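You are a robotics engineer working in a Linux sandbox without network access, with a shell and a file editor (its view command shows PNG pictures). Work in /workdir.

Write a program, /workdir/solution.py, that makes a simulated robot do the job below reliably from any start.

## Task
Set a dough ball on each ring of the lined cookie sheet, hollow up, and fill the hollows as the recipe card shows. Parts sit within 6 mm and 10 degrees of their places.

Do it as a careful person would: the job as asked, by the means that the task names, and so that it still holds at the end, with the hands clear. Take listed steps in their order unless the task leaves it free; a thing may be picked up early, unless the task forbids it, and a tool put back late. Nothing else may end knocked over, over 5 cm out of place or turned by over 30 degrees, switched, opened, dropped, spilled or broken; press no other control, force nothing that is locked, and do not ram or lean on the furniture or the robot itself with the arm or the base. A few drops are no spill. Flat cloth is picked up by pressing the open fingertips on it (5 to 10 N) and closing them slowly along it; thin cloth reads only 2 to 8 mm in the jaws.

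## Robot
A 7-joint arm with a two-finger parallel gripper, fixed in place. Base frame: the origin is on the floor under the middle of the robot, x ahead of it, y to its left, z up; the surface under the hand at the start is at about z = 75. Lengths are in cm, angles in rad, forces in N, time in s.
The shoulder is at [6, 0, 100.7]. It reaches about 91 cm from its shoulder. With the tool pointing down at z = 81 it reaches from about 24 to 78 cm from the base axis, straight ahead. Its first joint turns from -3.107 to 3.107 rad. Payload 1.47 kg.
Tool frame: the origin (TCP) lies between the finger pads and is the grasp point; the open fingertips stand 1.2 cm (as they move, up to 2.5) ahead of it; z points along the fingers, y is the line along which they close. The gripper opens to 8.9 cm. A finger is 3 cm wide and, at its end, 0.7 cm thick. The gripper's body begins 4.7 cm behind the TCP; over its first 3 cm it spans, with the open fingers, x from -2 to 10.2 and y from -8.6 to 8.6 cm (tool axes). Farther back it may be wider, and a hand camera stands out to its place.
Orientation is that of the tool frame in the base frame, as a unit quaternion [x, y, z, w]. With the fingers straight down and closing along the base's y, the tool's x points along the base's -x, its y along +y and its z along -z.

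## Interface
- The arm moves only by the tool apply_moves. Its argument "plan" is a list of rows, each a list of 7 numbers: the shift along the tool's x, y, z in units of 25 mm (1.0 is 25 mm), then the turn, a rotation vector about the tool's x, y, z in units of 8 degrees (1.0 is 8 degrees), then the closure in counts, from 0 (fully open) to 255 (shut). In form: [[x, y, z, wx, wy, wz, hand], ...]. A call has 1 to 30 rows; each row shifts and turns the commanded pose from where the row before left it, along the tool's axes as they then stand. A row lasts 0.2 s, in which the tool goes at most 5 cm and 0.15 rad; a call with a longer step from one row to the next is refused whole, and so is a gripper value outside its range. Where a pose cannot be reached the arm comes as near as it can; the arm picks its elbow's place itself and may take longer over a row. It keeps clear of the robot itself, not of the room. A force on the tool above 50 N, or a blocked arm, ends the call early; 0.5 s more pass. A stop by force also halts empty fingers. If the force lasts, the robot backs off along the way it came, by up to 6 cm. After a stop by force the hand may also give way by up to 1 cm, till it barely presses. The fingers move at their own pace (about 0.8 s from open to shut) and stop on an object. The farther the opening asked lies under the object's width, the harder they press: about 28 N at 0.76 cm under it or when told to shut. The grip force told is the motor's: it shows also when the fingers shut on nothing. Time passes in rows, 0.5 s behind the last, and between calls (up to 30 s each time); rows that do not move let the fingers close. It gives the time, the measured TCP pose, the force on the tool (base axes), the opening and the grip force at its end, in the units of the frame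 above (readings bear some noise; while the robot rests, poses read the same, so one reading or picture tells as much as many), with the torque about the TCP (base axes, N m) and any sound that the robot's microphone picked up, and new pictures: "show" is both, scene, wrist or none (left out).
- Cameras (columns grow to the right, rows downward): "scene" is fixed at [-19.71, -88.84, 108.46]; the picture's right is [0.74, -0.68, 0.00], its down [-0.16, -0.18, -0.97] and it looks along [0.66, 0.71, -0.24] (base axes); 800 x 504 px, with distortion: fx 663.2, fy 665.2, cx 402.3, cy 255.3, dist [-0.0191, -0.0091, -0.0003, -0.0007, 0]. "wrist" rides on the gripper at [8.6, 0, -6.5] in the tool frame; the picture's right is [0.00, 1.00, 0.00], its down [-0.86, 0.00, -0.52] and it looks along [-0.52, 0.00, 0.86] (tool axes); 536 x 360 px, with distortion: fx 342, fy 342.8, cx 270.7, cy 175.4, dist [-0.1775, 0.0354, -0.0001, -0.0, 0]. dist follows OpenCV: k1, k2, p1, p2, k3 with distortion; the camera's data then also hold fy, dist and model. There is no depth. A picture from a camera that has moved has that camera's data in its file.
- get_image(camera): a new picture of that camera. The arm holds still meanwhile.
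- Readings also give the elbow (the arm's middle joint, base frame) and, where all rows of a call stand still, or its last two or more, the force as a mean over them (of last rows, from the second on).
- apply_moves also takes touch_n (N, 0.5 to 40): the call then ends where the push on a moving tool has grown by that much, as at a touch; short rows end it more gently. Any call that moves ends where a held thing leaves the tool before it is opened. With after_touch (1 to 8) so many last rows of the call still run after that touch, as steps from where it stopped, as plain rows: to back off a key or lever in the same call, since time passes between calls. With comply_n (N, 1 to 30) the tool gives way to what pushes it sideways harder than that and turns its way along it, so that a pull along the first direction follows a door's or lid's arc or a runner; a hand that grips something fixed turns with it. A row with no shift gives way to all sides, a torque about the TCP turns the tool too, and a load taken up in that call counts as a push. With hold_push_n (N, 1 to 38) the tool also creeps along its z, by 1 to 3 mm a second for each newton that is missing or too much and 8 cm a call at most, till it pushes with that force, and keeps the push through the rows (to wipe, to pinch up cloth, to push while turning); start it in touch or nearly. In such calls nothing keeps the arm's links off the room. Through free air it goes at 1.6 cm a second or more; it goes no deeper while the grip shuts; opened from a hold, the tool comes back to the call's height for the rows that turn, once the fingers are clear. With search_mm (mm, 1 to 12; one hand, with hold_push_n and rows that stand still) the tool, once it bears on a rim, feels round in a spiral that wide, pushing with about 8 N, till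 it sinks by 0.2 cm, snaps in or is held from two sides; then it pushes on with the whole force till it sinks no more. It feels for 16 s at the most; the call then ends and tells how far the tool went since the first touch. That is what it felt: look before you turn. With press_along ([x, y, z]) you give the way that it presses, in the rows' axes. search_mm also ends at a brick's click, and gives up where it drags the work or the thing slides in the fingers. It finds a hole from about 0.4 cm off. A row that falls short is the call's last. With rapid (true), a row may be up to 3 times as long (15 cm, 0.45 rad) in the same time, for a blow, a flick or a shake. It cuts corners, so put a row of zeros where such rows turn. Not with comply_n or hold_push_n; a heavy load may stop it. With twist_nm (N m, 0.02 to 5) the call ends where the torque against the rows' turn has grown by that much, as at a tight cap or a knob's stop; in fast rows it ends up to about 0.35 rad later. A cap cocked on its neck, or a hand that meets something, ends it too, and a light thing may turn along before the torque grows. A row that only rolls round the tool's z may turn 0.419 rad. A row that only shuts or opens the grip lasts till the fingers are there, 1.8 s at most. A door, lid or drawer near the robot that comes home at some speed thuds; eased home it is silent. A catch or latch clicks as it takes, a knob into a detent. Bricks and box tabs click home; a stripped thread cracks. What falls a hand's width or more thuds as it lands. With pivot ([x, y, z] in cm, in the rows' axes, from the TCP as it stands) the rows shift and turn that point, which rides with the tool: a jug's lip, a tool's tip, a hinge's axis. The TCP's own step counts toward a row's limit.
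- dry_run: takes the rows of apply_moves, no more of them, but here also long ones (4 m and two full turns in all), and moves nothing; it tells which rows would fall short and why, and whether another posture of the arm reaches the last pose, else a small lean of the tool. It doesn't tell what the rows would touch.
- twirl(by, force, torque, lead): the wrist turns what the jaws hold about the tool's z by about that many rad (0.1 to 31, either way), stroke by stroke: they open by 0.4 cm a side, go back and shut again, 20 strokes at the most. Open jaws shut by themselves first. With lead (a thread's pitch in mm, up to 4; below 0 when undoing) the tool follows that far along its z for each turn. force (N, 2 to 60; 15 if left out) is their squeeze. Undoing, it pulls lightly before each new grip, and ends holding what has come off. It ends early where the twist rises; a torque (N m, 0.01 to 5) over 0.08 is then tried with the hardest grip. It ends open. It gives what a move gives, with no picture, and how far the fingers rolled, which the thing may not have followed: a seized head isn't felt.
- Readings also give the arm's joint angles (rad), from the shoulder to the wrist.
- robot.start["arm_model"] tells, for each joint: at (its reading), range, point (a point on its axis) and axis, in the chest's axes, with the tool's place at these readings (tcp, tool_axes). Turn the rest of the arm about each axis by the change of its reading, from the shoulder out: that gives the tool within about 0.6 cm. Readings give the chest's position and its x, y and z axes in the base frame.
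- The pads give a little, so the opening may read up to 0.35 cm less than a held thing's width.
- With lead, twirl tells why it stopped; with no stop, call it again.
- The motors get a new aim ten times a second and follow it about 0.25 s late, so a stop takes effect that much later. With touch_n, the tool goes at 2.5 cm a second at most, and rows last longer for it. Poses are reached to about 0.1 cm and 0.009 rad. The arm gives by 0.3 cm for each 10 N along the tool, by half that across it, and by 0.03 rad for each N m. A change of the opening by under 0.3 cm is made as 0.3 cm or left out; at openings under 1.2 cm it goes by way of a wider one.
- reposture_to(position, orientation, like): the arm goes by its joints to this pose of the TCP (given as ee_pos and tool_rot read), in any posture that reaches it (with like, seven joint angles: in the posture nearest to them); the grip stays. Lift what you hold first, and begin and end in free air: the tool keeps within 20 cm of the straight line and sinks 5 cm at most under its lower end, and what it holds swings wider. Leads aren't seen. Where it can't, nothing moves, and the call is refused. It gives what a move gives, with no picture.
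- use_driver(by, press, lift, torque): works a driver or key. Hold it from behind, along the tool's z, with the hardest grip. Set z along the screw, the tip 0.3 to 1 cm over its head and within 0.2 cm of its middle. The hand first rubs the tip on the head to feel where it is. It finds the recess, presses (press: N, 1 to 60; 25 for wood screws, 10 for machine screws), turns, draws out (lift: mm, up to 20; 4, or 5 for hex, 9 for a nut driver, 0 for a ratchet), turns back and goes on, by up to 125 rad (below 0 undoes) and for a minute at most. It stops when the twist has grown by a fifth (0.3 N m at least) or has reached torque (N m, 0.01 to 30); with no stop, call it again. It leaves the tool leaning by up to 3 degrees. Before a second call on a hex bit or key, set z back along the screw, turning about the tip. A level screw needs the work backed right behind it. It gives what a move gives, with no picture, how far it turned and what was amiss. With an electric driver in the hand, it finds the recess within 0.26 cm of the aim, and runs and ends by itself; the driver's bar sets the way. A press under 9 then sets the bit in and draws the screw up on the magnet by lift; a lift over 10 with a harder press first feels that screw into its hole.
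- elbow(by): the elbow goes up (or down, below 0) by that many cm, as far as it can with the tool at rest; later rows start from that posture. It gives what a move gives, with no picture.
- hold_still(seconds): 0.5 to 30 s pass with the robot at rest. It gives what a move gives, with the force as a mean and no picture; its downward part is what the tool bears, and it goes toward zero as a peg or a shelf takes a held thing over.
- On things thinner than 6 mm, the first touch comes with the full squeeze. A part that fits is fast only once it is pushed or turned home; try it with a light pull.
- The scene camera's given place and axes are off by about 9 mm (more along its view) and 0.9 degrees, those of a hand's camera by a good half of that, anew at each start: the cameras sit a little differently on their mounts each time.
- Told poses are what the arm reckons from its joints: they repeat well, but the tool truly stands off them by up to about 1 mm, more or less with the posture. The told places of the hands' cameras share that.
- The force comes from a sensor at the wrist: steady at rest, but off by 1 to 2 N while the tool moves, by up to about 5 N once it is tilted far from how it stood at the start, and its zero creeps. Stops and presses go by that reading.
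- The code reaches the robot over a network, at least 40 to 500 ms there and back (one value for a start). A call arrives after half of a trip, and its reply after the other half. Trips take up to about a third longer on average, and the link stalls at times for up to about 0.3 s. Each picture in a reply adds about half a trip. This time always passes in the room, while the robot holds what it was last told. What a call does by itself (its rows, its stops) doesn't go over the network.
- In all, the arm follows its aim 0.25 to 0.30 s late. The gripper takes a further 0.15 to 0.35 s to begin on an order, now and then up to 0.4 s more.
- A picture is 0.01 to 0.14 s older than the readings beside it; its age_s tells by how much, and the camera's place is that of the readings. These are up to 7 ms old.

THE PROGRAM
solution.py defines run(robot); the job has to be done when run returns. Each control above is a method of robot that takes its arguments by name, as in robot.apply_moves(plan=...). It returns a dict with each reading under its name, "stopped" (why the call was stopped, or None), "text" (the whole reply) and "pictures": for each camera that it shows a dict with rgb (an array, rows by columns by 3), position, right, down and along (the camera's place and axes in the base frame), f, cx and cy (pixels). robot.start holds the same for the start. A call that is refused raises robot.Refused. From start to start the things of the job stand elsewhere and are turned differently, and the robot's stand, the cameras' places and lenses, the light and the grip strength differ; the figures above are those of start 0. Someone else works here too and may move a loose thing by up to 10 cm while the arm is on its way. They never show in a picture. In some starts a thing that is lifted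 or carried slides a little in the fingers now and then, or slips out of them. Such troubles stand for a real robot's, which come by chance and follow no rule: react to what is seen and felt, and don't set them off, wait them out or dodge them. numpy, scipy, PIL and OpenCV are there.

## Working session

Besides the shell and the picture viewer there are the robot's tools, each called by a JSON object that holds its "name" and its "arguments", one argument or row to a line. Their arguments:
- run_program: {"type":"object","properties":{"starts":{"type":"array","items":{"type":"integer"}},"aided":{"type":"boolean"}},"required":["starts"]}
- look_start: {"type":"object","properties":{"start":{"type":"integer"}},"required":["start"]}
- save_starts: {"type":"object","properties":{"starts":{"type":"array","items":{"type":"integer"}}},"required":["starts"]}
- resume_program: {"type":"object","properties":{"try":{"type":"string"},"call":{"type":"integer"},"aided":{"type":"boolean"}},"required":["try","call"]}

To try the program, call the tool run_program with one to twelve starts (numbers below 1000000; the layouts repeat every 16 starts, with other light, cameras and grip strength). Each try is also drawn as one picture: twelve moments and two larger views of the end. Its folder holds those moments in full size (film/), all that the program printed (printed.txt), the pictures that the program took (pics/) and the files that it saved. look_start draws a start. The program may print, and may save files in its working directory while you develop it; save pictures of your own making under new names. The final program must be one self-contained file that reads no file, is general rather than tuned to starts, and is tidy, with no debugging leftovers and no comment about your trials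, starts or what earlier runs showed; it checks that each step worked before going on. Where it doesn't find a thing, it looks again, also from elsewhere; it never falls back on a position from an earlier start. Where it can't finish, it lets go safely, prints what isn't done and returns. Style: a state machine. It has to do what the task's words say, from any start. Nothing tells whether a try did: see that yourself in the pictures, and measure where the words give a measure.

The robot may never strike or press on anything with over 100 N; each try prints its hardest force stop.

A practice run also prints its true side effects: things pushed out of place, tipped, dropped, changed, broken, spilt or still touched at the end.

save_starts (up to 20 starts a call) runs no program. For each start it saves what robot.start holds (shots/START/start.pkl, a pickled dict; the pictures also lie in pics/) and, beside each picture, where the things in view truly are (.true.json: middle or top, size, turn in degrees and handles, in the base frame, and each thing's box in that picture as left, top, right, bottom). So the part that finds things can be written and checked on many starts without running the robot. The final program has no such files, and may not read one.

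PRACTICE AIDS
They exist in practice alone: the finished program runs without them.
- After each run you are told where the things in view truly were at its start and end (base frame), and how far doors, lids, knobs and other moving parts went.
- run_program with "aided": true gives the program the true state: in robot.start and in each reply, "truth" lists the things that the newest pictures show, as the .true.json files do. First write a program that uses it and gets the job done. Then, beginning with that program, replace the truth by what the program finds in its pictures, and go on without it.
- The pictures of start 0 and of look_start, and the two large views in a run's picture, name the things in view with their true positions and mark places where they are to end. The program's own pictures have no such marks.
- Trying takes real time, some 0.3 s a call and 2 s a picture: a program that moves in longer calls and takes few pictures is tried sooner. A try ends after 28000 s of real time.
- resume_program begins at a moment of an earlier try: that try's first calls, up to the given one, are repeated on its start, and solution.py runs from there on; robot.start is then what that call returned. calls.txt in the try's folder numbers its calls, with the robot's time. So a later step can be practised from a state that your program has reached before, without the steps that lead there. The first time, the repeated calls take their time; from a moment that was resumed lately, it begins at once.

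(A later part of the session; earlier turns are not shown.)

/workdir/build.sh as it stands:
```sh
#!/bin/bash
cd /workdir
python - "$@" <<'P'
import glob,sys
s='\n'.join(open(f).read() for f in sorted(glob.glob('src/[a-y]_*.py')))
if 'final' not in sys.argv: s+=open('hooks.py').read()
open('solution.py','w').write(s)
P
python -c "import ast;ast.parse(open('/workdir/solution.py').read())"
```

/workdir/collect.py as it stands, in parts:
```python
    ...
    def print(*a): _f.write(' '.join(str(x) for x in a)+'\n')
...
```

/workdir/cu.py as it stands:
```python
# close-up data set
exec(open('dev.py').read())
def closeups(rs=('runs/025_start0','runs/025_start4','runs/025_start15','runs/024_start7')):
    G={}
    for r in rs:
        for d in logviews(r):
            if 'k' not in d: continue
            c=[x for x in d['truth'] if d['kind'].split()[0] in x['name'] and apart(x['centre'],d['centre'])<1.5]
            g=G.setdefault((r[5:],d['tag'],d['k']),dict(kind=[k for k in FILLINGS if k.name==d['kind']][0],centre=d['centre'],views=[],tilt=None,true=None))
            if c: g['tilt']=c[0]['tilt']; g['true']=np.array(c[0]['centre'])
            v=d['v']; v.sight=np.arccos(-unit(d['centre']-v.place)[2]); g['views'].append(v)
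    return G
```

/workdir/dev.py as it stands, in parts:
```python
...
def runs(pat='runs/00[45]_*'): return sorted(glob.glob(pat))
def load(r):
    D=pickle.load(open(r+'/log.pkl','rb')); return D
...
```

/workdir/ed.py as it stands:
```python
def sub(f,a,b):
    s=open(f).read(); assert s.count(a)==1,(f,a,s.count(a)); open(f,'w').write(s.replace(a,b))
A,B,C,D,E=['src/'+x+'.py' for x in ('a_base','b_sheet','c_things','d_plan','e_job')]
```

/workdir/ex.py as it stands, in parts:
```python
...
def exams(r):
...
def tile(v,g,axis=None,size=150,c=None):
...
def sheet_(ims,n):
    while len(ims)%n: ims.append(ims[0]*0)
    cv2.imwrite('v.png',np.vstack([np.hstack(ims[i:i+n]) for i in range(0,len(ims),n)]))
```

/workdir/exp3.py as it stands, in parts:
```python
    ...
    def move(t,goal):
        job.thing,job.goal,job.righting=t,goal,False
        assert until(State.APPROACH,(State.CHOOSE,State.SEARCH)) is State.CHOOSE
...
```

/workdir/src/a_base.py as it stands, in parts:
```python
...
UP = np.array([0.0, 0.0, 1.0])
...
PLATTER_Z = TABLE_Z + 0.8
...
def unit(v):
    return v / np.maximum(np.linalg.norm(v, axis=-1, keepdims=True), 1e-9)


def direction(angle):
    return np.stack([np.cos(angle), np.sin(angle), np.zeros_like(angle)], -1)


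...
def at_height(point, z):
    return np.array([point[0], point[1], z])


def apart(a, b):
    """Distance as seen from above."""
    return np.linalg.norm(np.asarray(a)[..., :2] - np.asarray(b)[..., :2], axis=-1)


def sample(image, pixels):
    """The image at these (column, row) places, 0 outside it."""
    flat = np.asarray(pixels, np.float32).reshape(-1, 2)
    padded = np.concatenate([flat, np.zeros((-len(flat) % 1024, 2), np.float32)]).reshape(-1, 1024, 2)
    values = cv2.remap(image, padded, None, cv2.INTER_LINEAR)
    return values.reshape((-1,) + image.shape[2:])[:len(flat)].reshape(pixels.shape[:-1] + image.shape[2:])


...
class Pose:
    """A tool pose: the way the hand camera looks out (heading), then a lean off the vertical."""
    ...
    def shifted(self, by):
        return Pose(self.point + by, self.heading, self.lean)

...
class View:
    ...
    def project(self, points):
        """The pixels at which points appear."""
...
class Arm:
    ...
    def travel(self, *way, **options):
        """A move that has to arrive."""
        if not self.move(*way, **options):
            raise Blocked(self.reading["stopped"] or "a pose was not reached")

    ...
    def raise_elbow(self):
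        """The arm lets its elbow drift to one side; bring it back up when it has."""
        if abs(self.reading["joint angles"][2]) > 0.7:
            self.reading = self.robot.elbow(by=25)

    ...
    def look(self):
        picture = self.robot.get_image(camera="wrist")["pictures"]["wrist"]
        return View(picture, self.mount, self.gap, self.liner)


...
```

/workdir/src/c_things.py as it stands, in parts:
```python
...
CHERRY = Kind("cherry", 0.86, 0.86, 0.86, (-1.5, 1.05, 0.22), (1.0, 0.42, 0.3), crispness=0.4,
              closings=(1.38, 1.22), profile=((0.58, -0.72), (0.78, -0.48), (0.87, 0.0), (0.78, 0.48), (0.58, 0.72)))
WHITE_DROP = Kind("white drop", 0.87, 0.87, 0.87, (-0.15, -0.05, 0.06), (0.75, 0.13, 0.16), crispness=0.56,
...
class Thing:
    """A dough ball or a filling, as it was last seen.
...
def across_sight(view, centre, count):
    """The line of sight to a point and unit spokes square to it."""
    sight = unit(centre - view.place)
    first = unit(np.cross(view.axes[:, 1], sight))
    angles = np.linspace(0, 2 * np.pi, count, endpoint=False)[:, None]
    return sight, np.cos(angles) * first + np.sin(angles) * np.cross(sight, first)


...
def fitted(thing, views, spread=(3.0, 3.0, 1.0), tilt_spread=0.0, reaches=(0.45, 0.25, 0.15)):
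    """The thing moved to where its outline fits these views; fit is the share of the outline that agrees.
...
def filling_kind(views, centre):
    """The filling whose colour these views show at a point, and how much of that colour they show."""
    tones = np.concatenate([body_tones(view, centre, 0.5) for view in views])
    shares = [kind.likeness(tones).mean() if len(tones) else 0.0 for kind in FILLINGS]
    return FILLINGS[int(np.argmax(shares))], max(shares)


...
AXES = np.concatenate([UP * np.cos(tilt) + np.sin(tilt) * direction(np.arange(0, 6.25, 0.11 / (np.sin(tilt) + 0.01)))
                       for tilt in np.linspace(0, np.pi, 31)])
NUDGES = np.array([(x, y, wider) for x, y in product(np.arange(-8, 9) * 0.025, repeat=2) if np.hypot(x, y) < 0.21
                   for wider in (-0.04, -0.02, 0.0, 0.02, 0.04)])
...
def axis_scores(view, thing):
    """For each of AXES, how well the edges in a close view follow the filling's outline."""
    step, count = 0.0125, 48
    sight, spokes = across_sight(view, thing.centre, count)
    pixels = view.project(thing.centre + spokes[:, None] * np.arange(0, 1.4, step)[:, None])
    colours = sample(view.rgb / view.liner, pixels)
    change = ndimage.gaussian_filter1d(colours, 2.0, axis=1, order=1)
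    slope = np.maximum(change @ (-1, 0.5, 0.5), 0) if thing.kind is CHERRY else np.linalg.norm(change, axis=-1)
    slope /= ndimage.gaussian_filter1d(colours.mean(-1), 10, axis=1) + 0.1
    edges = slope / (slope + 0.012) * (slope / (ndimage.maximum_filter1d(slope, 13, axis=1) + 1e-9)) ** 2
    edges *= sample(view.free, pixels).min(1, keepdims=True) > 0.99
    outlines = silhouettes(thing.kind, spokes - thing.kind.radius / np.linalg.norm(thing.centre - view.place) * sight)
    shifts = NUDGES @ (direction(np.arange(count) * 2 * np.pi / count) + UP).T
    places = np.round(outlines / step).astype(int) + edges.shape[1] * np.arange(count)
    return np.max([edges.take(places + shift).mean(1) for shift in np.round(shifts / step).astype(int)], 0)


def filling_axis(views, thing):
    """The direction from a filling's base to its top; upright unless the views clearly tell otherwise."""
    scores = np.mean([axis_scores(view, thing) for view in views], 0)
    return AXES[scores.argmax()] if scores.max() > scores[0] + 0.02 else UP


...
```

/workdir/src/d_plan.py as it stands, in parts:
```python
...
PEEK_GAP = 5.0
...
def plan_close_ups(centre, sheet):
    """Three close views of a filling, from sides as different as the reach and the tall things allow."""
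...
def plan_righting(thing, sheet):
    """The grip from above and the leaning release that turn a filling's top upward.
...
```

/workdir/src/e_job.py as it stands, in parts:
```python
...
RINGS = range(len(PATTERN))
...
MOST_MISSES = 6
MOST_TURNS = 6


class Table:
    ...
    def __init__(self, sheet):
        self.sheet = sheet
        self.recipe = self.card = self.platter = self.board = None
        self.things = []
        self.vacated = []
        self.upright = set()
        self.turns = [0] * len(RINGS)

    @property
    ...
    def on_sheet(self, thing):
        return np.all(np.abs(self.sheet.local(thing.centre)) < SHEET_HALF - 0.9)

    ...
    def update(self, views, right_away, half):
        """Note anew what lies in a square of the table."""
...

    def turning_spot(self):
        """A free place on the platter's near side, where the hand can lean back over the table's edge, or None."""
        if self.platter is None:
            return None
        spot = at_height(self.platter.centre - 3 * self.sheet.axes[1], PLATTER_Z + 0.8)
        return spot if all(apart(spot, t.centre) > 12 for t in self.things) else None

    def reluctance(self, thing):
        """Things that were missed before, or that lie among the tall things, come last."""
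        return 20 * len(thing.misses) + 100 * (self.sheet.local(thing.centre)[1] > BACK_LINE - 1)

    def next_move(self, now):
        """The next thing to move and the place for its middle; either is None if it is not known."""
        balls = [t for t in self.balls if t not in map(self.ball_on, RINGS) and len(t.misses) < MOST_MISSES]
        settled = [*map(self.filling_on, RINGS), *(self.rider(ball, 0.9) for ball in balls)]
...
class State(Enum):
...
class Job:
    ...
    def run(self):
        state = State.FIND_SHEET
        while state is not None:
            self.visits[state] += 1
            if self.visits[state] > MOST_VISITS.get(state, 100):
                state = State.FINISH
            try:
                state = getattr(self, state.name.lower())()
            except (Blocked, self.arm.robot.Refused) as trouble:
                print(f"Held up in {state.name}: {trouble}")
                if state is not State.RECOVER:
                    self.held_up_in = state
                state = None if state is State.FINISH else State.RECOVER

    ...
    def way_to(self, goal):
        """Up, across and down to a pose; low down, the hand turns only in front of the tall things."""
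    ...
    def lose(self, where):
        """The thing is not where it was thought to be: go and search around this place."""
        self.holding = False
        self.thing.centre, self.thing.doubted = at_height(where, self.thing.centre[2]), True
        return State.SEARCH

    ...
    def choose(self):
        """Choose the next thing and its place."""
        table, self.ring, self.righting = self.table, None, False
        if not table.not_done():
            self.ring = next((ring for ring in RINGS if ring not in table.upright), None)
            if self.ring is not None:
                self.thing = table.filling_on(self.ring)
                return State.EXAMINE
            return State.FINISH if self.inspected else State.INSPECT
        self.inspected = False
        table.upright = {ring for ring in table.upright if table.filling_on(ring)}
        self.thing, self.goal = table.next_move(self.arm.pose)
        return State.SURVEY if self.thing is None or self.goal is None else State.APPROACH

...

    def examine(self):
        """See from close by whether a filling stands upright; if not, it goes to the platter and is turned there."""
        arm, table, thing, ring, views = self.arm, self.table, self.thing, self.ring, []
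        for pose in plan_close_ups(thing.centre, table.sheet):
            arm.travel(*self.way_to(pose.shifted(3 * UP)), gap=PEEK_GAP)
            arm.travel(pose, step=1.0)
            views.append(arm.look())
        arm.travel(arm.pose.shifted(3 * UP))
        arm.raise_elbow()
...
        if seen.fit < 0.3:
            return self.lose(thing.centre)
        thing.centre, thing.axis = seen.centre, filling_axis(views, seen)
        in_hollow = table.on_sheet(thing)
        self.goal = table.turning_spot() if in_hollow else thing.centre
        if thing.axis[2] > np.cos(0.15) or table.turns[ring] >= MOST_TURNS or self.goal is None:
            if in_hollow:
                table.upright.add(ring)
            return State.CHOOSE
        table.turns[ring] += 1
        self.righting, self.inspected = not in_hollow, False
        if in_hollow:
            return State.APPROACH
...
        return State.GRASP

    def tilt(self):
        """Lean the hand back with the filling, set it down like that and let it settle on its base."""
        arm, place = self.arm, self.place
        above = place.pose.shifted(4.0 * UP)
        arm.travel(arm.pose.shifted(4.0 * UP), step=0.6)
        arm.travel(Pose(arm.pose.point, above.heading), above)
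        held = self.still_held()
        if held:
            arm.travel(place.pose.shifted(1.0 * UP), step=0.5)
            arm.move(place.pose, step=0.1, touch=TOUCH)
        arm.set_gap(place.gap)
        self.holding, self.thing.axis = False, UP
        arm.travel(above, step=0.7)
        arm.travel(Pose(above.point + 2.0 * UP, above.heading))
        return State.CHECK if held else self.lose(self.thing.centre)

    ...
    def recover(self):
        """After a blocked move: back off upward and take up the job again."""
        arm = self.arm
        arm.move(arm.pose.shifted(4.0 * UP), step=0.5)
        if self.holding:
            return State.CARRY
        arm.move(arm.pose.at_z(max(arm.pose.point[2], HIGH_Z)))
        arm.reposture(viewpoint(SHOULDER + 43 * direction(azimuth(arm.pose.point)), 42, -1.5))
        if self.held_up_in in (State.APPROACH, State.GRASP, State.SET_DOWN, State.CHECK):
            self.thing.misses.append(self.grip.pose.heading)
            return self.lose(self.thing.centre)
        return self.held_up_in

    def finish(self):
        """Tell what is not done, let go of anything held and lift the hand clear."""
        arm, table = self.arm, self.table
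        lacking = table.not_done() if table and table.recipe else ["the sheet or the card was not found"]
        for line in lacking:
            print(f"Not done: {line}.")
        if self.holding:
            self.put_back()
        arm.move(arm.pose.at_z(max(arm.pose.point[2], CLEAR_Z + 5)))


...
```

{"name": "run_program", "arguments": {
  "starts": [1,2,10,11],
  "aided": true
}}

```text
start 1: the program ran to its end; ended at 828 s after 457 calls; force stops 0; side effects: none; picture: runs/027_start1/film.png
truly, at the start (base frame, cm): lined cookie sheet middle [44.5, 24.1, 75.7], turned -45.0 degrees; thumbprint dough ball middle [6.3, 47.9, 77.2], turned -46.0 degrees; thumbprint dough ball middle [11.0, 42.9, 77.2], turned 1.0 degrees; thumbprint dough ball middle [14.6, 35.5, 77.2], turned -46.0 degrees; thumbprint dough ball middle [9.9, 56.2, 77.2], turned -66.0 degrees; thumbprint dough ball middle [24.7, 33.1, 77.2], turned 131.0 degrees; thumbprint dough ball middle [16.2, 61.2, 77.2], turned 132.0 degrees; thumbprint dough ball middle [20.8, 42.7, 77.2], turned -124.0 degrees; thumbprint dough ball middle [20.2, 54.9, 77.2], turned 101.0 degrees; thumbprint dough ball middle [31.4, 42.0, 77.2], turned -68.0 degrees; thumbprint dough ball middle [25.8, 47.5, 77.2], turned 17.0 degrees; hazelnut middle [55.4, 4.7, 76.6], turned -110.0 degrees; candied cherry middle [59.1, -5.4, 76.6], turned 96.0 degrees; white chocolate drop middle [69.4, -9.2, 75.8], turned 135.0 degrees; white chocolate drop middle [69.6, -4.8, 76.6], turned 32.0 degrees; hazelnut middle [63.4, 12.0, 75.8], turned 32.0 degrees
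truly, at the end (base frame, cm): lined cookie sheet middle [44.5, 24.1, 75.7], turned -45.0 degrees; thumbprint dough ball middle [6.3, 47.9, 77.2], turned -46.0 degrees; thumbprint dough ball middle [11.0, 42.9, 77.2], turned 1.0 degrees; thumbprint dough ball middle [14.6, 35.5, 77.2], turned -46.0 degrees; thumbprint dough ball middle [40.0, 19.6, 76.6], turned 109.0 degrees; thumbprint dough ball middle [20.8, 42.7, 77.2], turned -124.0 degrees; thumbprint dough ball middle [31.4, 42.0, 77.2], turned -68.0 degrees; thumbprint dough ball middle [25.8, 47.5, 77.2], turned 17.0 degrees; hazelnut middle [55.4, 4.7, 76.6], turned -110.0 degrees; candied cherry middle [60.4, -2.2, 76.6], turned 140.0 degrees; white chocolate drop middle [69.4, -9.2, 75.8], turned 135.0 degrees; white chocolate drop middle [69.6, -4.8, 76.6], turned 32.0 degrees; candied cherry middle [65.0, -13.9, 75.8], turned 134.0 degrees; hazelnut middle [70.1, 5.5, 75.8], turned -137.0 degrees; white chocolate drop middle [38.9, 35.4, 76.2], turned 75.0 degrees; hazelnut middle [49.6, 1.9, 75.8], turned 41.0 degrees

start 2: the program ran to its end; ended at 821 s after 462 calls; force stops 0; side effects: none; picture: runs/027_start2/film.png
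truly, at the start (base frame, cm): lined cookie sheet middle [48.1, 20.5, 75.7], turned -45.0 degrees; thumbprint dough ball middle [9.0, 44.1, 77.2], turned -132.0 degrees; thumbprint dough ball middle [14.9, 39.6, 77.2], turned 2.0 degrees; thumbprint dough ball middle [19.8, 34.8, 77.2], turned 49.0 degrees; thumbprint dough ball middle [11.7, 53.8, 76.7], turned -62.0 degrees; thumbprint dough ball middle [21.3, 26.5, 76.7], turned 130.0 degrees; thumbprint dough ball middle [19.8, 44.5, 77.2], turned -170.0 degrees; thumbprint dough ball middle [36.0, 38.7, 77.2], turned 0.0 degrees; thumbprint dough ball middle [23.2, 53.3, 77.2], turned -108.0 degrees; thumbprint dough ball middle [25.5, 38.5, 77.2], turned 57.0 degrees; thumbprint dough ball middle [30.6, 49.1, 76.9], turned -20.0 degrees; hazelnut middle [62.6, 4.3, 76.6], turned -122.0 degrees; candied cherry middle [75.7, -11.6, 75.8], turned 46.0 degrees; white chocolate drop middle [60.6, -4.7, 76.6], turned -45.0 degrees; white chocolate drop middle [76.3, -5.2, 76.6], turned 126.0 degrees; hazelnut middle [67.6, 1.8, 76.6], turned -117.0 degrees
truly, at the end (base frame, cm): lined cookie sheet middle [48.1, 20.5, 75.7], turned -45.0 degrees; thumbprint dough ball middle [9.0, 44.1, 77.2], turned -132.0 degrees; thumbprint dough ball middle [14.9, 39.6, 77.2], turned 2.0 degrees; thumbprint dough ball middle [19.8, 34.8, 77.2], turned 49.0 degrees; thumbprint dough ball middle [11.7, 53.8, 76.7], turned -62.0 degrees; thumbprint dough ball middle [21.3, 26.5, 76.7], turned 130.0 degrees; thumbprint dough ball middle [19.8, 44.5, 77.2], turned -170.0 degrees; thumbprint dough ball middle [43.4, 16.0, 76.6], turned -20.0 degrees; thumbprint dough ball middle [23.2, 53.3, 77.2], turned -108.0 degrees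; thumbprint dough ball middle [25.5, 38.5, 77.2], turned 57.0 degrees; thumbprint dough ball middle [30.6, 49.1, 76.9], turned -20.0 degrees; hazelnut middle [62.6, 4.3, 76.6], turned -122.0 degrees; candied cherry middle [65.0, -5.7, 76.6], turned -38.0 degrees; white chocolate drop middle [42.4, 31.8, 76.2], turned -44.0 degrees; white chocolate drop middle [76.3, -5.2, 76.6], turned 126.0 degrees; hazelnut middle [67.6, 1.8, 76.6], turned -117.0 degrees

start 10: the program ran to its end; ended at 846 s after 469 calls; force stops 0; side effects: none; picture: runs/027_start10/film.png
truly, at the start (base frame, cm): lined cookie sheet middle [51.7, 22.6, 75.7], turned -48.0 degrees; thumbprint dough ball middle [32.1, 51.7, 77.2], turned -50.0 degrees; thumbprint dough ball middle [38.1, 44.2, 77.2], turned 150.0 degrees; thumbprint dough ball middle [20.7, 39.7, 77.2], turned 45.0 degrees; thumbprint dough ball middle [14.5, 44.1, 77.2], turned -41.0 degrees; thumbprint dough ball middle [26.7, 31.4, 77.2], turned 119.0 degrees; thumbprint dough ball middle [9.4, 50.3, 77.2], turned -159.0 degrees; thumbprint dough ball middle [25.8, 44.2, 77.2], turned -127.0 degrees; thumbprint dough ball middle [19.1, 59.1, 77.2], turned 32.0 degrees; thumbprint dough ball middle [33.2, 38.9, 77.2], turned -10.0 degrees; thumbprint dough ball middle [23.1, 64.2, 76.8], turned -143.0 degrees; hazelnut middle [66.3, -7.0, 76.6], turned 80.0 degrees; candied cherry middle [75.4, -4.6, 76.6], turned 41.0 degrees; white chocolate drop middle [59.8, 3.4, 76.6], turned 98.0 degrees; white chocolate drop middle [69.2, -2.8, 76.6], turned 0.0 degrees; hazelnut middle [79.9, -0.1, 76.6], turned 121.0 degrees
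truly, at the end (base frame, cm): lined cookie sheet middle [51.7, 22.6, 75.7], turned -48.0 degrees; thumbprint dough ball middle [32.1, 51.7, 77.2], turned -50.0 degrees; thumbprint dough ball middle [38.1, 44.2, 77.2], turned 150.0 degrees; thumbprint dough ball middle [20.7, 39.7, 77.2], turned 45.0 degrees; thumbprint dough ball middle [14.5, 44.1, 77.2], turned -41.0 degrees; thumbprint dough ball middle [46.9, 18.3, 76.6], turned 91.0 degrees; thumbprint dough ball middle [9.4, 50.3, 77.2], turned -159.0 degrees; thumbprint dough ball middle [25.8, 44.2, 77.2], turned -127.0 degrees; thumbprint dough ball middle [19.1, 59.1, 77.2], turned 32.0 degrees; thumbprint dough ball middle [33.2, 38.9, 77.2], turned -10.0 degrees; thumbprint dough ball middle [23.1, 64.2, 76.8], turned -143.0 degrees; hazelnut middle [46.6, 34.1, 76.2], turned 82.0 degrees; candied cherry middle [67.4, -2.3, 76.6], turned 166.0 degrees; white chocolate drop middle [59.8, 3.4, 76.6], turned 98.0 degrees; white chocolate drop middle [48.7, 32.1, 76.2], turned -1.0 degrees; hazelnut middle [79.9, -0.1, 76.6], turned 121.0 degrees

start 11: the program ran to its end; ended at 1023 s after 473 calls; force stops 0; side effects: none; picture: runs/027_start11/film.png
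truly, at the start (base frame, cm): lined cookie sheet middle [48.1, 20.5, 75.7], turned -45.0 degrees; thumbprint dough ball middle [7.4, 45.3, 77.2], turned -43.0 degrees; thumbprint dough ball middle [12.5, 40.6, 77.2], turned 4.0 degrees; thumbprint dough ball middle [34.4, 39.6, 77.2], turned -111.0 degrees; thumbprint dough ball middle [12.2, 50.3, 77.2], turned 98.0 degrees; thumbprint dough ball middle [22.2, 27.4, 77.2], turned 178.0 degrees; thumbprint dough ball middle [18.8, 60.5, 76.6], turned -33.0 degrees; thumbprint dough ball middle [20.0, 38.8, 77.2], turned 134.0 degrees; thumbprint dough ball middle [21.2, 52.9, 77.2], turned 173.0 degrees; thumbprint dough ball middle [27.2, 36.1, 77.2], turned -27.0 degrees; thumbprint dough ball middle [29.3, 46.5, 77.2], turned 129.0 degrees; hazelnut middle [66.3, -16.7, 76.6], turned -9.0 degrees; candied cherry middle [56.8, -3.1, 76.6], turned 50.0 degrees; white chocolate drop middle [57.9, 4.2, 75.8], turned 164.0 degrees; white chocolate drop middle [64.9, 10.5, 75.8], turned 107.0 degrees; hazelnut middle [52.4, -1.5, 75.8], turned -151.0 degrees
truly, at the end (base frame, cm): lined cookie sheet middle [48.1, 20.5, 75.7], turned -45.0 degrees; thumbprint dough ball middle [34.4, 39.6, 77.2], turned -111.0 degrees; thumbprint dough ball middle [12.2, 50.3, 77.2], turned 98.0 degrees; thumbprint dough ball middle [43.5, 16.0, 76.6], turned 155.0 degrees; hazelnut middle [66.3, -16.7, 76.6], turned -9.0 degrees; candied cherry middle [63.4, -7.5, 76.6], turned 115.0 degrees; white chocolate drop middle [57.9, 4.2, 75.8], turned 164.0 degrees; hazelnut middle [52.4, -1.5, 75.8], turned -151.0 degrees; candied cherry middle [42.3, 31.8, 76.2], turned 160.0 degrees; hazelnut middle [73.6, -14.0, 75.7], turned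 -106.0 degrees; white chocolate drop middle [44.4, 29.5, 76.2], turned 86.0 degrees; topping platter middle [65.5, -5.5, 75.4], turned -49.0 degrees; checked tea towel middle [87.4, 22.8, 75.2], its own corners [[96.5, 5.3, 75.1], [96.4, 5.4, 75.3], [103.1, 34.6, 75.3], [103.3, 34.6, 75.1]], 51% lying open; recipe card middle [60.6, 37.0, 84.8], turned -45.0 degrees
```

```bash
cd /workdir && for r in runs/027_*; do echo $r; grep -h "true" $r/dbg.txt | paste - -; done; cat > t.py <<'E'
exec(open('cu.py').read()); exec(open('ex.py').read())
ims=[]
for key,g in closeups(runs('runs/027_*')).items():
    if key[1]!='h': continue
    g.update(run=key[0],ring=key[2]); V=g['views']
    ims+=[tile(v,g,None,187) for v in [v for v in V if v.sight<.5][:1]+[v for v in V if v.sight>1][:1]]
sheet_(ims,8)
E
python t.py
```

```text
runs/027_start1
h 1 true 0 est [0. 0. 1.]	p 2 true 0 est [0. 0. 1.]
h 3 true 79 est [ 0.62  0.76 -0.21]	p 4 true 79 est [-0.55 -0.81  0.21]
h 5 true 180 est [0. 0. 1.]	p 6 true 180 est [0. 0. 1.]
h 7 true 80 est [-0.45 -0.87 -0.21]	p 8 true 79 est [0.53 0.82 0.21]
runs/027_start10
h 1 true 0 est [0. 0. 1.]	p 2 true 0 est [0. 0. 1.]
h 3 true 99 est [0.43 0.88 0.21]	p 4 true 99 est [-0.35 -0.91 -0.21]
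h 5 true 180 est [0. 0. 1.]	p 6 true 180 est [0. 0. 1.]
h 7 true 99 est [ 0.62  0.76 -0.21]	p 8 true 99 est [ 0.64  0.76 -0.1 ]
runs/027_start11
h 1 true 0 est [0. 0. 1.]	p 2 true 0 est [0. 0. 1.]
h 3 true 79 est [ 0.62  0.76 -0.21]	p 4 true 79 est [ 0.62  0.76 -0.21]
h 5 true 180 est [0. 0. 1.]	p 6 true 180 est [0. 0. 1.]
h 7 true 79 est [0.58 0.75 0.31]	p 8 true 79 est [-0.55 -0.81 -0.21]
runs/027_start2
h 1 true 79 est [ 0.66 -0.72  0.21]	p 2 true 79 est [ 0.66 -0.72  0.21]
h 3 true 180 est [0. 0. 1.]	p 4 true 180 est [0. 0. 1.]
h 5 true 79 est [-0.53 -0.79 -0.31]	p 6 true 79 est [0.53 0.82 0.21]
h 7 true 0 est [0. 0. 1.]	p 8 true 0 est [0. 0. 1.]
```

View /workdir/v.png

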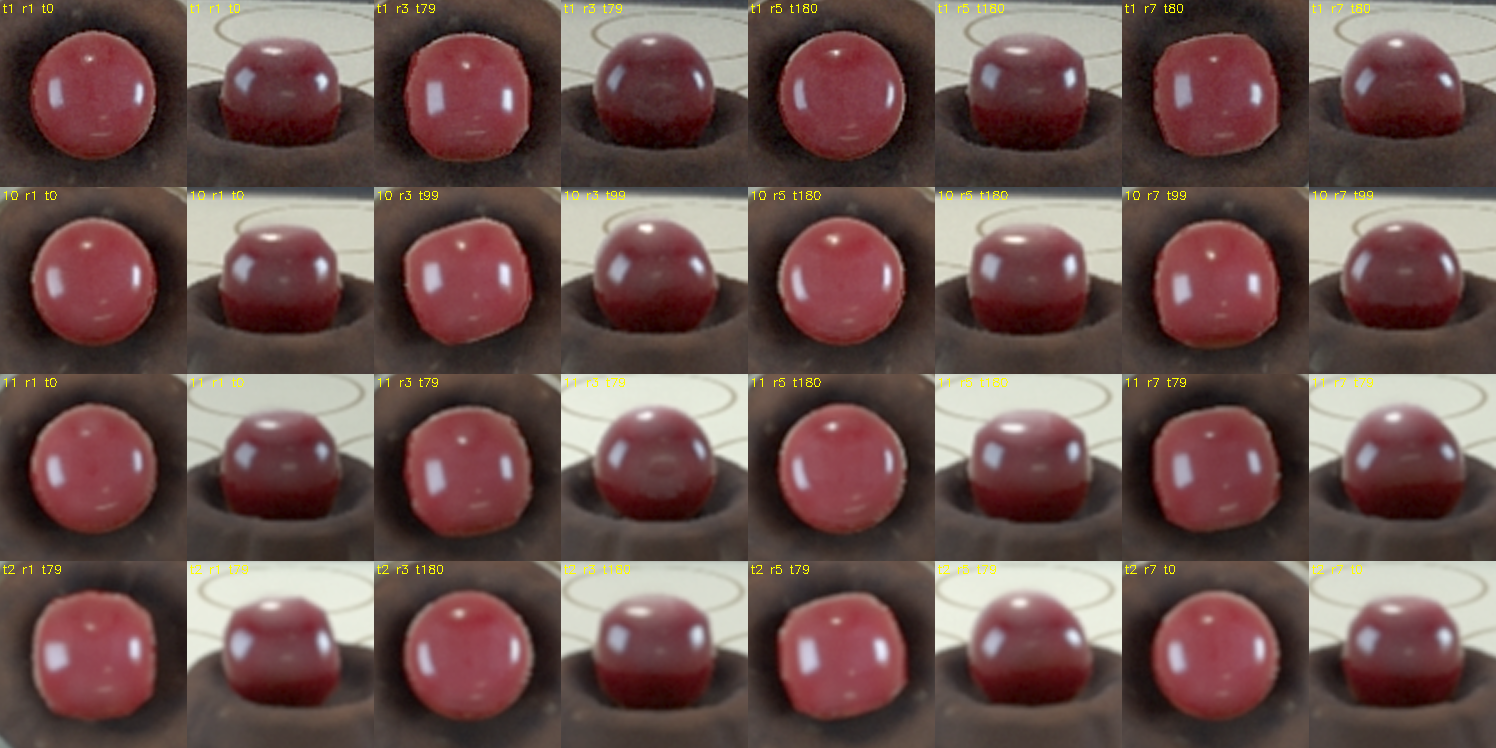

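```bash
cd /workdir && cat > ch.py <<'E'
exec(open('cu.py').read()); exec(open('ex.py').read())
from dataclasses import replace
NS=48; STEP=.0125; RAD=np.arange(0,1.4,STEP); SP=direction(np.arange(NS)*2*np.pi/NS)+UP
def emap(v,c,mode):
    s,sp=across_sight(v,c,NS); pix=v.project(c+sp[:,None]*RAD[:,None]); col=sample(v.rgb/v.liner,pix)
    ch=ndimage.gaussian_filter1d(col,2.0,axis=1,order=1)
    red=np.maximum(ch@(-1,.5,.5),0); nr=np.linalg.norm(ch,axis=-1)
    sl={'red':red,'norm':nr,'mix':red+.4*nr}[mode]/(ndimage.gaussian_filter1d(col.mean(-1),10,axis=1)+.1)
    e=sl/(sl+.012)*(sl/(ndimage.maximum_filter1d(sl,13,axis=1)+1e-9))**2
    ok=sample(v.free,pix).min(1)>.99
    if v.sight>1 and c[2]>77.5: ok&=sp[:,2]>-.35
    return dict(e=e*ok[:,None],n=sp-.86/np.linalg.norm(c-v.place)*s,v=v,c=c,sp=sp)
def rad(p,n,a):
    al=(n@a)[:,None]; h=(np.sqrt(np.maximum((n*n).sum(1)[:,None]-al**2,0))*p[:,0]+al*p[:,1]).max(1)
    return np.min([np.roll(h,k)/np.cos(2*np.pi*k/NS) for k in range(-6,7)],0)
SH=NUDGES@SP.T
def best(p,S,a):
    r=rad(p,S['n'],a)+SH; sc=S['e'][np.arange(NS),np.round(r/STEP).astype(int)].mean(1); i=sc.argmax(); return sc[i],r[i]
def data():
    if os.path.exists('ch.pkl'): return pickle.load(open('ch.pkl','rb'))
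    out=[]
    for key,g in closeups(runs('runs/027_*')).items():
        V=[v for v in g['views'] if v.sight<1]; t=fitted(Thing(CHERRY,g['centre']),V,(1,1,.002),reaches=(.35,.25))
        if g['tilt'] in (0,180): a=UP*(1 if g['tilt']==0 else -1)
        else:
            a=filling_axis(V,t); a=a if (a[2]>0)==(g['tilt']<90) else -a
            a=unit(at_height(a,0))*np.sin(np.radians(g['tilt']))+UP*np.cos(np.radians(g['tilt']))
        out.append(dict(key=key,tilt=g['tilt'],a=a,S={m:[{k:x for k,x in dict(emap(v,t.centre,m),sight=v.sight).items() if k!='v'} for v in g['views']] for m in ('red','norm','mix')}))
    pickle.dump(out,open('ch.pkl','wb')); return out
def refit(D,mode,sel,p):
    for it in range(6):
        H=0.05*np.eye(p.size); b=np.zeros(p.size)
        for g in D:
            for S in g['S'][mode]:
                if not sel(g,S): continue
                _,r=best(p,S,g['a']); w=S['e']*np.exp(-.5*((RAD-r[:,None])/.05)**2); res=RAD[w.argmax(1)]-r; w=np.sqrt(w.max(1)/(1+(res/.03)**2))
                r0=rad(p,S['n'],g['a']); J=np.array([(rad(p+.01*d.reshape(p.shape),S['n'],g['a'])-r0)/.01 for d in np.eye(p.size)]).T*w[:,None]
                N=np.r_[SP*w[:,None],[[0,0,2.]]]; J=np.r_[J,np.zeros((1,p.size))]; y=np.r_[res*w,-2*np.mean(r-r0)]; P=np.eye(NS+1)-N@np.linalg.pinv(N)
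                H+=J.T@P@J; b+=J.T@P@y
        p=p+np.linalg.solve(H+3*np.eye(p.size),b).reshape(p.shape); p[:,1]-=(p[0,1]+p[-1,1])/2
    return p
E
cat > t.py <<'E'
exec(open('ch.py').read())
D=data(); p0=np.array([(.45,-.78),(.72,-.6),(.83,-.3),(.87,0),(.8,.4),(.55,.72),(.2,.78)])
cls={'top':lambda S:S['sight']<.5,'mid':lambda S:.5<S['sight']<1,'low':lambda S:S['sight']>1}
for mode in ('red','norm','mix'):
  for cn,c in cls.items():
    p=refit(D,mode,lambda g,S:c(S),p0); print(mode,cn,p.round(2).tolist())
    for place in 'hp':
      for st in (True,False):
        print('   ',place,'stand' if st else 'side ',np.array([np.mean([best(p,S,g['a'])[0]-best(p,S,-g['a'])[0] for S in g['S'][mode] if c(S)]) for g in D if g['key'][1]==place and (g['tilt'] in (0,180))==st]).round(2))
E
time python t.py
```

```text
red top [[0.46, -0.77], [0.74, -0.6], [0.83, -0.32], [0.86, -0.05], [0.79, 0.4], [0.55, 0.7], [0.23, 0.77]]
    h stand [ 0.03 -0.02  0.02 -0.01  0.03 -0.01  0.   -0.  ]
    h side  [0.13 0.06 0.07 0.06 0.06 0.05 0.06 0.05]
    p stand [ 0.01  0.03  0.02  0.01 -0.01 -0.01  0.02 -0.01]
    p side  [0.07 0.06 0.04 0.06 0.06 0.04 0.04 0.04]
red mid [[0.47, -0.76], [0.74, -0.59], [0.83, -0.32], [0.86, -0.03], [0.78, 0.4], [0.55, 0.68], [0.2, 0.76]]
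    h stand [0.08 0.01 0.04 0.01 0.07 0.02 0.02 0.01]
    h side  [0.03 0.05 0.06 0.07 0.02 0.08 0.05 0.08]
    p stand [0.06 0.06 0.05 0.06 0.04 0.03 0.05 0.05]
    p side  [0.04 0.08 0.02 0.03 0.02 0.05 0.04 0.05]
red low [[0.46, -0.76], [0.7, -0.61], [0.82, -0.29], [0.84, -0.03], [0.77, 0.38], [0.56, 0.65], [0.2, 0.76]]
    h stand [ 0.02 -0.01  0.02 -0.    0.03 -0.   -0.01  0.02]
    h side  [-0.01  0.01 -0.01  0.01  0.   -0.01  0.01  0.  ]
    p stand [-0.01  0.01 -0.    0.01 -0.01  0.02  0.02 -0.  ]
    p side  [ 0.01  0.03  0.02 -0.01  0.01 -0.    0.05  0.01]
norm top [[0.47, -0.77], [0.74, -0.6], [0.84, -0.25], [0.86, -0.06], [0.78, 0.42], [0.54, 0.71], [0.22, 0.77]]
    h stand [ 0.03  0.08  0.01  0.04 -0.04 -0.01 -0.01 -0.02]
    h side  [0.09 0.14 0.14 0.18 0.09 0.11 0.07 0.09]
    p stand [-0.02  0.07 -0.03  0.   -0.02 -0.04 -0.02 -0.02]
    p side  [0.11 0.11 0.07 0.09 0.08 0.06 0.07 0.06]
norm mid [[0.47, -0.77], [0.75, -0.58], [0.83, -0.33], [0.86, -0.03], [0.78, 0.4], [0.53, 0.7], [0.21, 0.77]]
    h stand [0.1  0.05 0.07 0.08 0.1  0.07 0.07 0.05]
    h side  [0.09 0.06 0.1  0.13 0.1  0.14 0.05 0.1 ]
    p stand [0.11 0.06 0.07 0.07 0.04 0.06 0.06 0.03]
    p side  [0.06 0.05 0.02 0.01 0.05 0.03 0.06 0.06]
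norm low [[0.48, -0.77], [0.72, -0.63], [0.83, -0.32], [0.87, -0.05], [0.78, 0.38], [0.58, 0.65], [0.22, 0.77]]
    h stand [ 0.05  0.02  0.04 -0.01  0.04  0.03  0.01  0.03]
    h side  [-0.   -0.02  0.02 -0.   -0.    0.03  0.02  0.02]
    p stand [ 0.01  0.03  0.01  0.01  0.06  0.03  0.03 -0.  ]
    p side  [ 0.01  0.01  0.02  0.01 -0.02 -0.02  0.03 -0.01]
mix top [[0.47, -0.77], [0.74, -0.6], [0.84, -0.27], [0.86, -0.05], [0.78, 0.41], [0.55, 0.71], [0.23, 0.77]]
    h stand [ 0.07  0.05  0.03  0.02  0.02 -0.01 -0.01 -0.03]
    h side  [0.09 0.1  0.11 0.13 0.09 0.1  0.07 0.06]
    p stand [-0.01  0.04 -0.01 -0.   -0.02 -0.02 -0.   -0.01]
    p side  [0.09 0.09 0.06 0.06 0.06 0.04 0.03 0.04]
mix mid [[0.47, -0.77], [0.75, -0.59], [0.83, -0.33], [0.86, -0.04], [0.78, 0.4], [0.54, 0.7], [0.21, 0.77]]
    h stand [0.09 0.04 0.09 0.04 0.1  0.04 0.04 0.06]
    h side  [0.09 0.08 0.1  0.11 0.07 0.14 0.06 0.1 ]
    p stand [0.09 0.05 0.08 0.06 0.05 0.02 0.06 0.07]
    p side  [0.06 0.07 0.04 0.03 0.04 0.07 0.06 0.08]
mix low [[0.47, -0.77], [0.72, -0.62], [0.83, -0.31], [0.86, -0.03], [0.77, 0.39], [0.58, 0.65], [0.21, 0.77]]
    h stand [ 0.03  0.    0.03 -0.    0.02  0.01 -0.    0.02]
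    h side  [ 0.   -0.01  0.    0.01 -0.01  0.01  0.01  0.01]
    p stand [-0.   -0.    0.01  0.01  0.    0.02 -0.   -0.02]
    p side  [ 0.01  0.01  0.02  0.01 -0.01 -0.01  0.04 -0.01]
real	0m31.259s
user	0m26.539s
sys	0m1.068s
```

```bash
cd /workdir && python - <<'E'
from ed import *
sub(C,"              closings=(1.38, 1.22), profile=((0.58, -0.72), (0.78, -0.48), (0.87, 0.0), (0.78, 0.48), (0.58, 0.72)))",
"              closings=(1.38, 1.22), profile=((0.47, -0.77), (0.75, -0.585), (0.83, -0.33), (0.86, -0.035),\n                                              (0.78, 0.4), (0.535, 0.7), (0.21, 0.77)))")
sub(C,"    slope = np.maximum(change @ (-1, 0.5, 0.5), 0) if thing.kind is CHERRY else np.linalg.norm(change, axis=-1)\n",
"    slope = np.linalg.norm(change, axis=-1)\n    if thing.kind is CHERRY:\n        slope = SHARE * slope + np.maximum(change @ (-1, 0.5, 0.5), 0)      # its gloss makes false edges\n")
E
cat > t.py <<'E'
exec(open('cu.py').read()); exec(open('ex.py').read())
G=[dict(g,run=k[0],ring=k[2],views=[v for v in g['views'] if .6<v.sight<1][:3]) for k,g in [*closeups().items(),*closeups(runs('runs/027_*')).items()]]+exams('runs/026_start15')
T=np.degrees(np.arccos(AXES[:,2]))
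for g in sorted(G,key=lambda g:g['tilt'] if g['tilt'] is not None else -1):
    V=g['views']
    if not V or g['kind'] is not CHERRY: continue
    t=fitted(Thing(g['kind'],g['centre']),V,(1,1,.002),reaches=(.35,.25)); o=''
    for SHARE in (.4,1,1000):
        sc=np.mean([axis_scores(v,t) for v in V],0); i=sc.argmax(); o+=' | %.2f t%3.0f up %.2f alt %.2f'%(sc[i],T[i],sc[i]-sc[0],sc[i]-sc[AXES@AXES[i]<.8].max())
    print(g['run'][-2:],g['ring'],'%4s %.0f'%(g['tilt'],t.centre[2]),o)
E
python t.py
```

```text
t0 0 None 77  | 0.73 t168 up 0.03 alt 0.02 | 0.77 t168 up 0.02 alt 0.02 | 0.82 t  0 up 0.00 alt 0.01
t0 8 None 78  | 0.80 t  0 up 0.00 alt 0.03 | 0.78 t  0 up 0.00 alt 0.04 | 0.76 t  6 up 0.00 alt 0.06
t4 0 None 76  | 0.34 t  0 up 0.00 alt 0.00 | 0.40 t 18 up 0.01 alt 0.00 | 0.64 t 12 up 0.02 alt 0.00
t4 8 None 78  | 0.79 t102 up 0.15 alt 0.10 | 0.79 t102 up 0.14 alt 0.09 | 0.79 t 96 up 0.12 alt 0.09
15 1 None 77  | 0.86 t  0 up 0.00 alt 0.04 | 0.88 t  0 up 0.00 alt 0.05 | 0.89 t  0 up 0.00 alt 0.05
15 8 None 78  | 0.81 t  0 up 0.00 alt 0.04 | 0.80 t  0 up 0.00 alt 0.03 | 0.79 t  0 up 0.00 alt 0.02
t7 6 None 76  | 0.76 t 90 up 0.18 alt 0.03 | 0.81 t 90 up 0.16 alt 0.03 | 0.86 t 90 up 0.16 alt 0.03
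15 8 None 78  | 0.80 t  0 up 0.00 alt 0.05 | 0.79 t  0 up 0.00 alt 0.04 | 0.77 t  0 up 0.00 alt 0.04
t0 1    0 77  | 0.84 t  0 up 0.00 alt 0.06 | 0.87 t  0 up 0.00 alt 0.06 | 0.89 t  0 up 0.00 alt 0.05
t1 1    0 78  | 0.78 t  0 up 0.00 alt 0.07 | 0.78 t  0 up 0.00 alt 0.07 | 0.77 t  0 up 0.00 alt 0.08
t1 2    0 77  | 0.85 t  0 up 0.00 alt 0.05 | 0.87 t  0 up 0.00 alt 0.07 | 0.86 t  0 up 0.00 alt 0.05
10 1    0 78  | 0.78 t  0 up 0.00 alt 0.05 | 0.77 t  0 up 0.00 alt 0.05 | 0.74 t  0 up 0.00 alt 0.02
10 2    0 77  | 0.84 t  0 up 0.00 alt 0.04 | 0.86 t  0 up 0.00 alt 0.05 | 0.88 t  0 up 0.00 alt 0.04
11 1    0 78  | 0.81 t  0 up 0.00 alt 0.07 | 0.81 t  0 up 0.00 alt 0.06 | 0.81 t  0 up 0.00 alt 0.07
11 2    0 77  | 0.84 t  6 up 0.00 alt 0.04 | 0.86 t  0 up 0.00 alt 0.04 | 0.89 t  0 up 0.00 alt 0.04
t2 7    0 78  | 0.78 t  0 up 0.00 alt 0.01 | 0.79 t  0 up 0.00 alt 0.01 | 0.78 t  0 up 0.00 alt 0.00
t2 8    0 77  | 0.85 t  0 up 0.00 alt 0.04 | 0.87 t  0 up 0.00 alt 0.05 | 0.90 t  0 up 0.00 alt 0.02
15 1    0 78  | 0.77 t  0 up 0.00 alt 0.04 | 0.75 t  0 up 0.00 alt 0.01 | 0.73 t174 up 0.00 alt 0.00
t7 4   79 76  | 0.78 t 72 up 0.20 alt 0.02 | 0.79 t 72 up 0.19 alt 0.00 | 0.83 t 72 up 0.19 alt 0.00
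t1 3   79 78  | 0.81 t 78 up 0.19 alt 0.09 | 0.80 t 78 up 0.19 alt 0.09 | 0.80 t 78 up 0.18 alt 0.08
t1 4   79 77  | 0.79 t 78 up 0.16 alt 0.04 | 0.81 t 78 up 0.15 alt 0.05 | 0.82 t 78 up 0.14 alt 0.06
t1 8   79 77  | 0.81 t 78 up 0.16 alt 0.04 | 0.81 t 78 up 0.15 alt 0.04 | 0.82 t 78 up 0.14 alt 0.03
11 3   79 78  | 0.77 t 78 up 0.17 alt 0.06 | 0.77 t 84 up 0.16 alt 0.06 | 0.79 t 84 up 0.16 alt 0.07
11 4   79 77  | 0.80 t 78 up 0.16 alt 0.04 | 0.81 t 78 up 0.16 alt 0.06 | 0.84 t 72 up 0.16 alt 0.08
11 7   79 78  | 0.78 t 78 up 0.17 alt 0.05 | 0.79 t 72 up 0.16 alt 0.06 | 0.80 t 78 up 0.16 alt 0.07
11 8   79 77  | 0.82 t 78 up 0.16 alt 0.04 | 0.82 t 78 up 0.15 alt 0.04 | 0.84 t 72 up 0.15 alt 0.04
t2 1   79 78  | 0.80 t 78 up 0.19 alt 0.05 | 0.80 t 78 up 0.19 alt 0.05 | 0.82 t 78 up 0.20 alt 0.06
t2 2   79 77  | 0.81 t 78 up 0.17 alt 0.07 | 0.82 t 78 up 0.16 alt 0.07 | 0.83 t 84 up 0.12 alt 0.08
t2 5   79 78  | 0.78 t 72 up 0.15 alt 0.05 | 0.79 t 72 up 0.15 alt 0.06 | 0.82 t 72 up 0.15 alt 0.09
t2 6   79 77  | 0.82 t 78 up 0.16 alt 0.07 | 0.82 t 78 up 0.15 alt 0.07 | 0.86 t 78 up 0.13 alt 0.06
t1 7   80 78  | 0.76 t 84 up 0.16 alt 0.07 | 0.77 t 78 up 0.17 alt 0.08 | 0.79 t 78 up 0.17 alt 0.09
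10 3   99 78  | 0.80 t 96 up 0.20 alt 0.08 | 0.81 t 96 up 0.19 alt 0.09 | 0.81 t 96 up 0.16 alt 0.08
10 4   99 77  | 0.80 t 96 up 0.13 alt 0.03 | 0.82 t 96 up 0.15 alt 0.05 | 0.84 t 96 up 0.15 alt 0.04
10 7   99 78  | 0.78 t102 up 0.13 alt 0.05 | 0.78 t 96 up 0.12 alt 0.05 | 0.80 t 96 up 0.12 alt 0.06
10 8   99 77  | 0.80 t102 up 0.16 alt 0.04 | 0.81 t102 up 0.16 alt 0.03 | 0.82 t102 up 0.14 alt 0.02
t4 1  180 76  | 0.68 t 12 up 0.01 alt 0.00 | 0.74 t174 up 0.04 alt 0.02 | 0.80 t174 up 0.05 alt 0.04
t1 5  180 78  | 0.79 t180 up 0.06 alt 0.06 | 0.78 t180 up 0.07 alt 0.07 | 0.78 t180 up 0.07 alt 0.07
t1 6  180 77  | 0.80 t174 up 0.08 alt 0.05 | 0.80 t174 up 0.08 alt 0.04 | 0.81 t180 up 0.08 alt 0.03
10 5  180 78  | 0.79 t174 up 0.08 alt 0.06 | 0.80 t174 up 0.09 alt 0.07 | 0.81 t180 up 0.11 alt 0.08
10 6  180 77  | 0.81 t174 up 0.08 alt 0.07 | 0.82 t174 up 0.08 alt 0.08 | 0.84 t180 up 0.09 alt 0.07
11 5  180 78  | 0.80 t174 up 0.04 alt 0.03 | 0.80 t180 up 0.06 alt 0.04 | 0.82 t180 up 0.08 alt 0.06
11 6  180 77  | 0.82 t174 up 0.04 alt 0.04 | 0.82 t180 up 0.05 alt 0.05 | 0.84 t174 up 0.06 alt 0.03
t2 3  180 78  | 0.79 t180 up 0.06 alt 0.06 | 0.80 t180 up 0.07 alt 0.07 | 0.82 t180 up 0.07 alt 0.07
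t2 4  180 77  | 0.83 t180 up 0.08 alt 0.06 | 0.85 t180 up 0.08 alt 0.06 | 0.88 t180 up 0.08 alt 0.05
```

```bash
cd /workdir && python - <<'E'
from ed import *
sub(C,'''    change = ndimage.gaussian_filter1d(colours, 2.0, axis=1, order=1)
    slope = np.linalg.norm(change, axis=-1)
    if thing.kind is CHERRY:
        slope = SHARE * slope + np.maximum(change @ (-1, 0.5, 0.5), 0)      # its gloss makes false edges
''','''    slope = np.linalg.norm(ndimage.gaussian_filter1d(colours, 2.0, axis=1, order=1), axis=-1)
''')
sub(E,"MOST_TURNS = 6\n","MOST_LOOKS = 12\n")
sub(E,"        self.turns = [0] * len(RINGS)\n","        self.looks = [0] * len(RINGS)\n")
s=open(E).read()
a=s.index("    def turning_spot"); b=s.index("    def reluctance")
s=s[:a]+'''    def turning_spot(self):
        """A free place on the platter, where a filling can be stood up, or None."""
        if self.platter is None:
            return None
        spots = [at_height(self.platter.centre + (right, -1.5) @ self.sheet.axes, PLATTER_Z + 0.8)
                 for right in (0, -2.5, 2.5, -5)]
        rooms = [min(9.0, *(apart(spot, t.centre) for t in self.things)) for spot in spots]
        return spots[np.argmax(rooms)] if max(rooms) > 4.0 else None

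    def ring_to_examine(self):
        """A ring whose filling has not been seen upright and is still worth a look, or None."""
        return next((ring for ring in RINGS if ring not in self.upright and self.looks[ring] < MOST_LOOKS), None)

'''+s[b:]
a=s.index("    def examine"); b=s.index("    def tilt")
s=s[:a]+'''    def examine(self):
        """See from close by whether a filling stands upright; if not, it goes to the platter and is turned there."""
        arm, table, thing, views = self.arm, self.table, self.thing, []
        table.looks[self.ring] += 1
        for pose in plan_close_ups(thing.centre, table.sheet):
            arm.travel(*self.way_to(pose.shifted(3 * UP)), gap=PEEK_GAP)
            arm.travel(pose, step=1.0)
            views.append(arm.look())
        arm.travel(arm.pose.shifted(3 * UP))
        arm.raise_elbow()
        seen = fitted(thing, views, (1.0, 1.0, 0.002), reaches=(0.35, 0.25)) if views else None
        axis = seen and filling_axis(views, seen)
        if axis is None:
            table.looks[self.ring] += 3
            return self.lose(thing.centre)
        thing.centre, thing.axis, thing.views = seen.centre, axis, views
        upright, in_hollow = axis[2] > np.cos(0.15), table.on_sheet(thing)
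        if upright and in_hollow:
            table.upright.add(self.ring)
        self.goal = table.turning_spot() if in_hollow else thing.centre
        if self.goal is None:
            table.looks[self.ring] = MOST_LOOKS
        if upright or table.looks[self.ring] >= MOST_LOOKS:
            return State.CHOOSE
        self.righting, self.inspected = not in_hollow, False
        if in_hollow:
            return State.APPROACH
        self.grip, self.place = plan_righting(thing, table.sheet)
        return State.GRASP

'''+s[b:]
open(E,'w').write(s)
sub(E,"            self.ring = next((ring for ring in RINGS if ring not in table.upright), None)\n","            self.ring = table.ring_to_examine()\n")
sub(E,"        above = place.pose.shifted(4.0 * UP)\n        arm.travel(arm.pose.shifted(4.0 * UP), step=0.6)","        above = place.pose.shifted(2.2 * UP)\n        arm.travel(arm.pose.shifted(2.2 * UP), step=0.6)")
sub(E,"        arm.travel(above, step=0.7)\n        arm.travel(Pose(above.point + 2.0 * UP, above.heading))","        arm.travel(above.shifted(UP), step=0.7)\n        arm.travel(Pose(above.point + 4.0 * UP, above.heading))")
sub(E,'''        arm.move(arm.pose.shifted(4.0 * UP), step=0.5)
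        if self.holding:''','''        arm.move(arm.pose.shifted(4.0 * UP), step=0.5)
        if self.ring is not None:
            self.table.looks[self.ring] += 4
        if self.holding:''')
sub(E,'''            return self.lose(self.thing.centre)
        return self.held_up_in''','''            return self.lose(self.thing.centre)
        return self.lose(self.thing.centre) if self.held_up_in in (State.EXAMINE, State.TILT) else self.held_up_in''')
sub(E,"MOST_VISITS.get(state, 100)","MOST_VISITS.get(state, 150)")
sub(E,'''        for line in lacking:
''','''        if not lacking:
            lacking = [f"the filling on ring {ring + 1} may not stand upright" for ring in set(RINGS) - table.upright]
        for line in lacking:
''')
sub(C,'''    """The direction from a filling's base to its top; upright unless the views clearly tell otherwise."""
    scores = np.mean([axis_scores(view, thing) for view in views], 0)
''','''    """The direction from a filling's base to its top, upright unless the views tell otherwise; None if it is gone."""
    scores = np.mean([axis_scores(view, thing) for view in views], 0)
    if scores.max() < 0.45 or filling_kind(views, thing.centre)[0] is not thing.kind:
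        return None
''')
E
cat > t.py <<'E'
exec(open('cu.py').read()); exec(open('ex.py').read())
G=[dict(g,run=k[0],ring=k[2],views=[v for v in g['views'] if .6<v.sight<1][:3]) for k,g in [*closeups().items(),*closeups(runs('runs/027_*')).items()]]+exams('runs/026_start15')
for g in G:
    V=g['views']
    if not V: continue
    t=fitted(Thing(g['kind'],g['centre']),V,(1,1,.002),reaches=(.35,.25)); a=filling_axis(V,t); k,sh=filling_kind(V,t.centre)
    tl=None if a is None else round(np.degrees(np.arccos(a[2])))
    if a is None or sh<.45 or (g['tilt'] is not None and abs(tl-g['tilt'])>8): print(g['run'],g['ring'],g['kind'].name,g['tilt'],tl,k.name,sh)
E
python t.py; ./build.sh
```

```text
025_start4 0 cherry None None hazelnut 0.6415891
024_start7 3 hazelnut None None hazelnut 0.22513895
```

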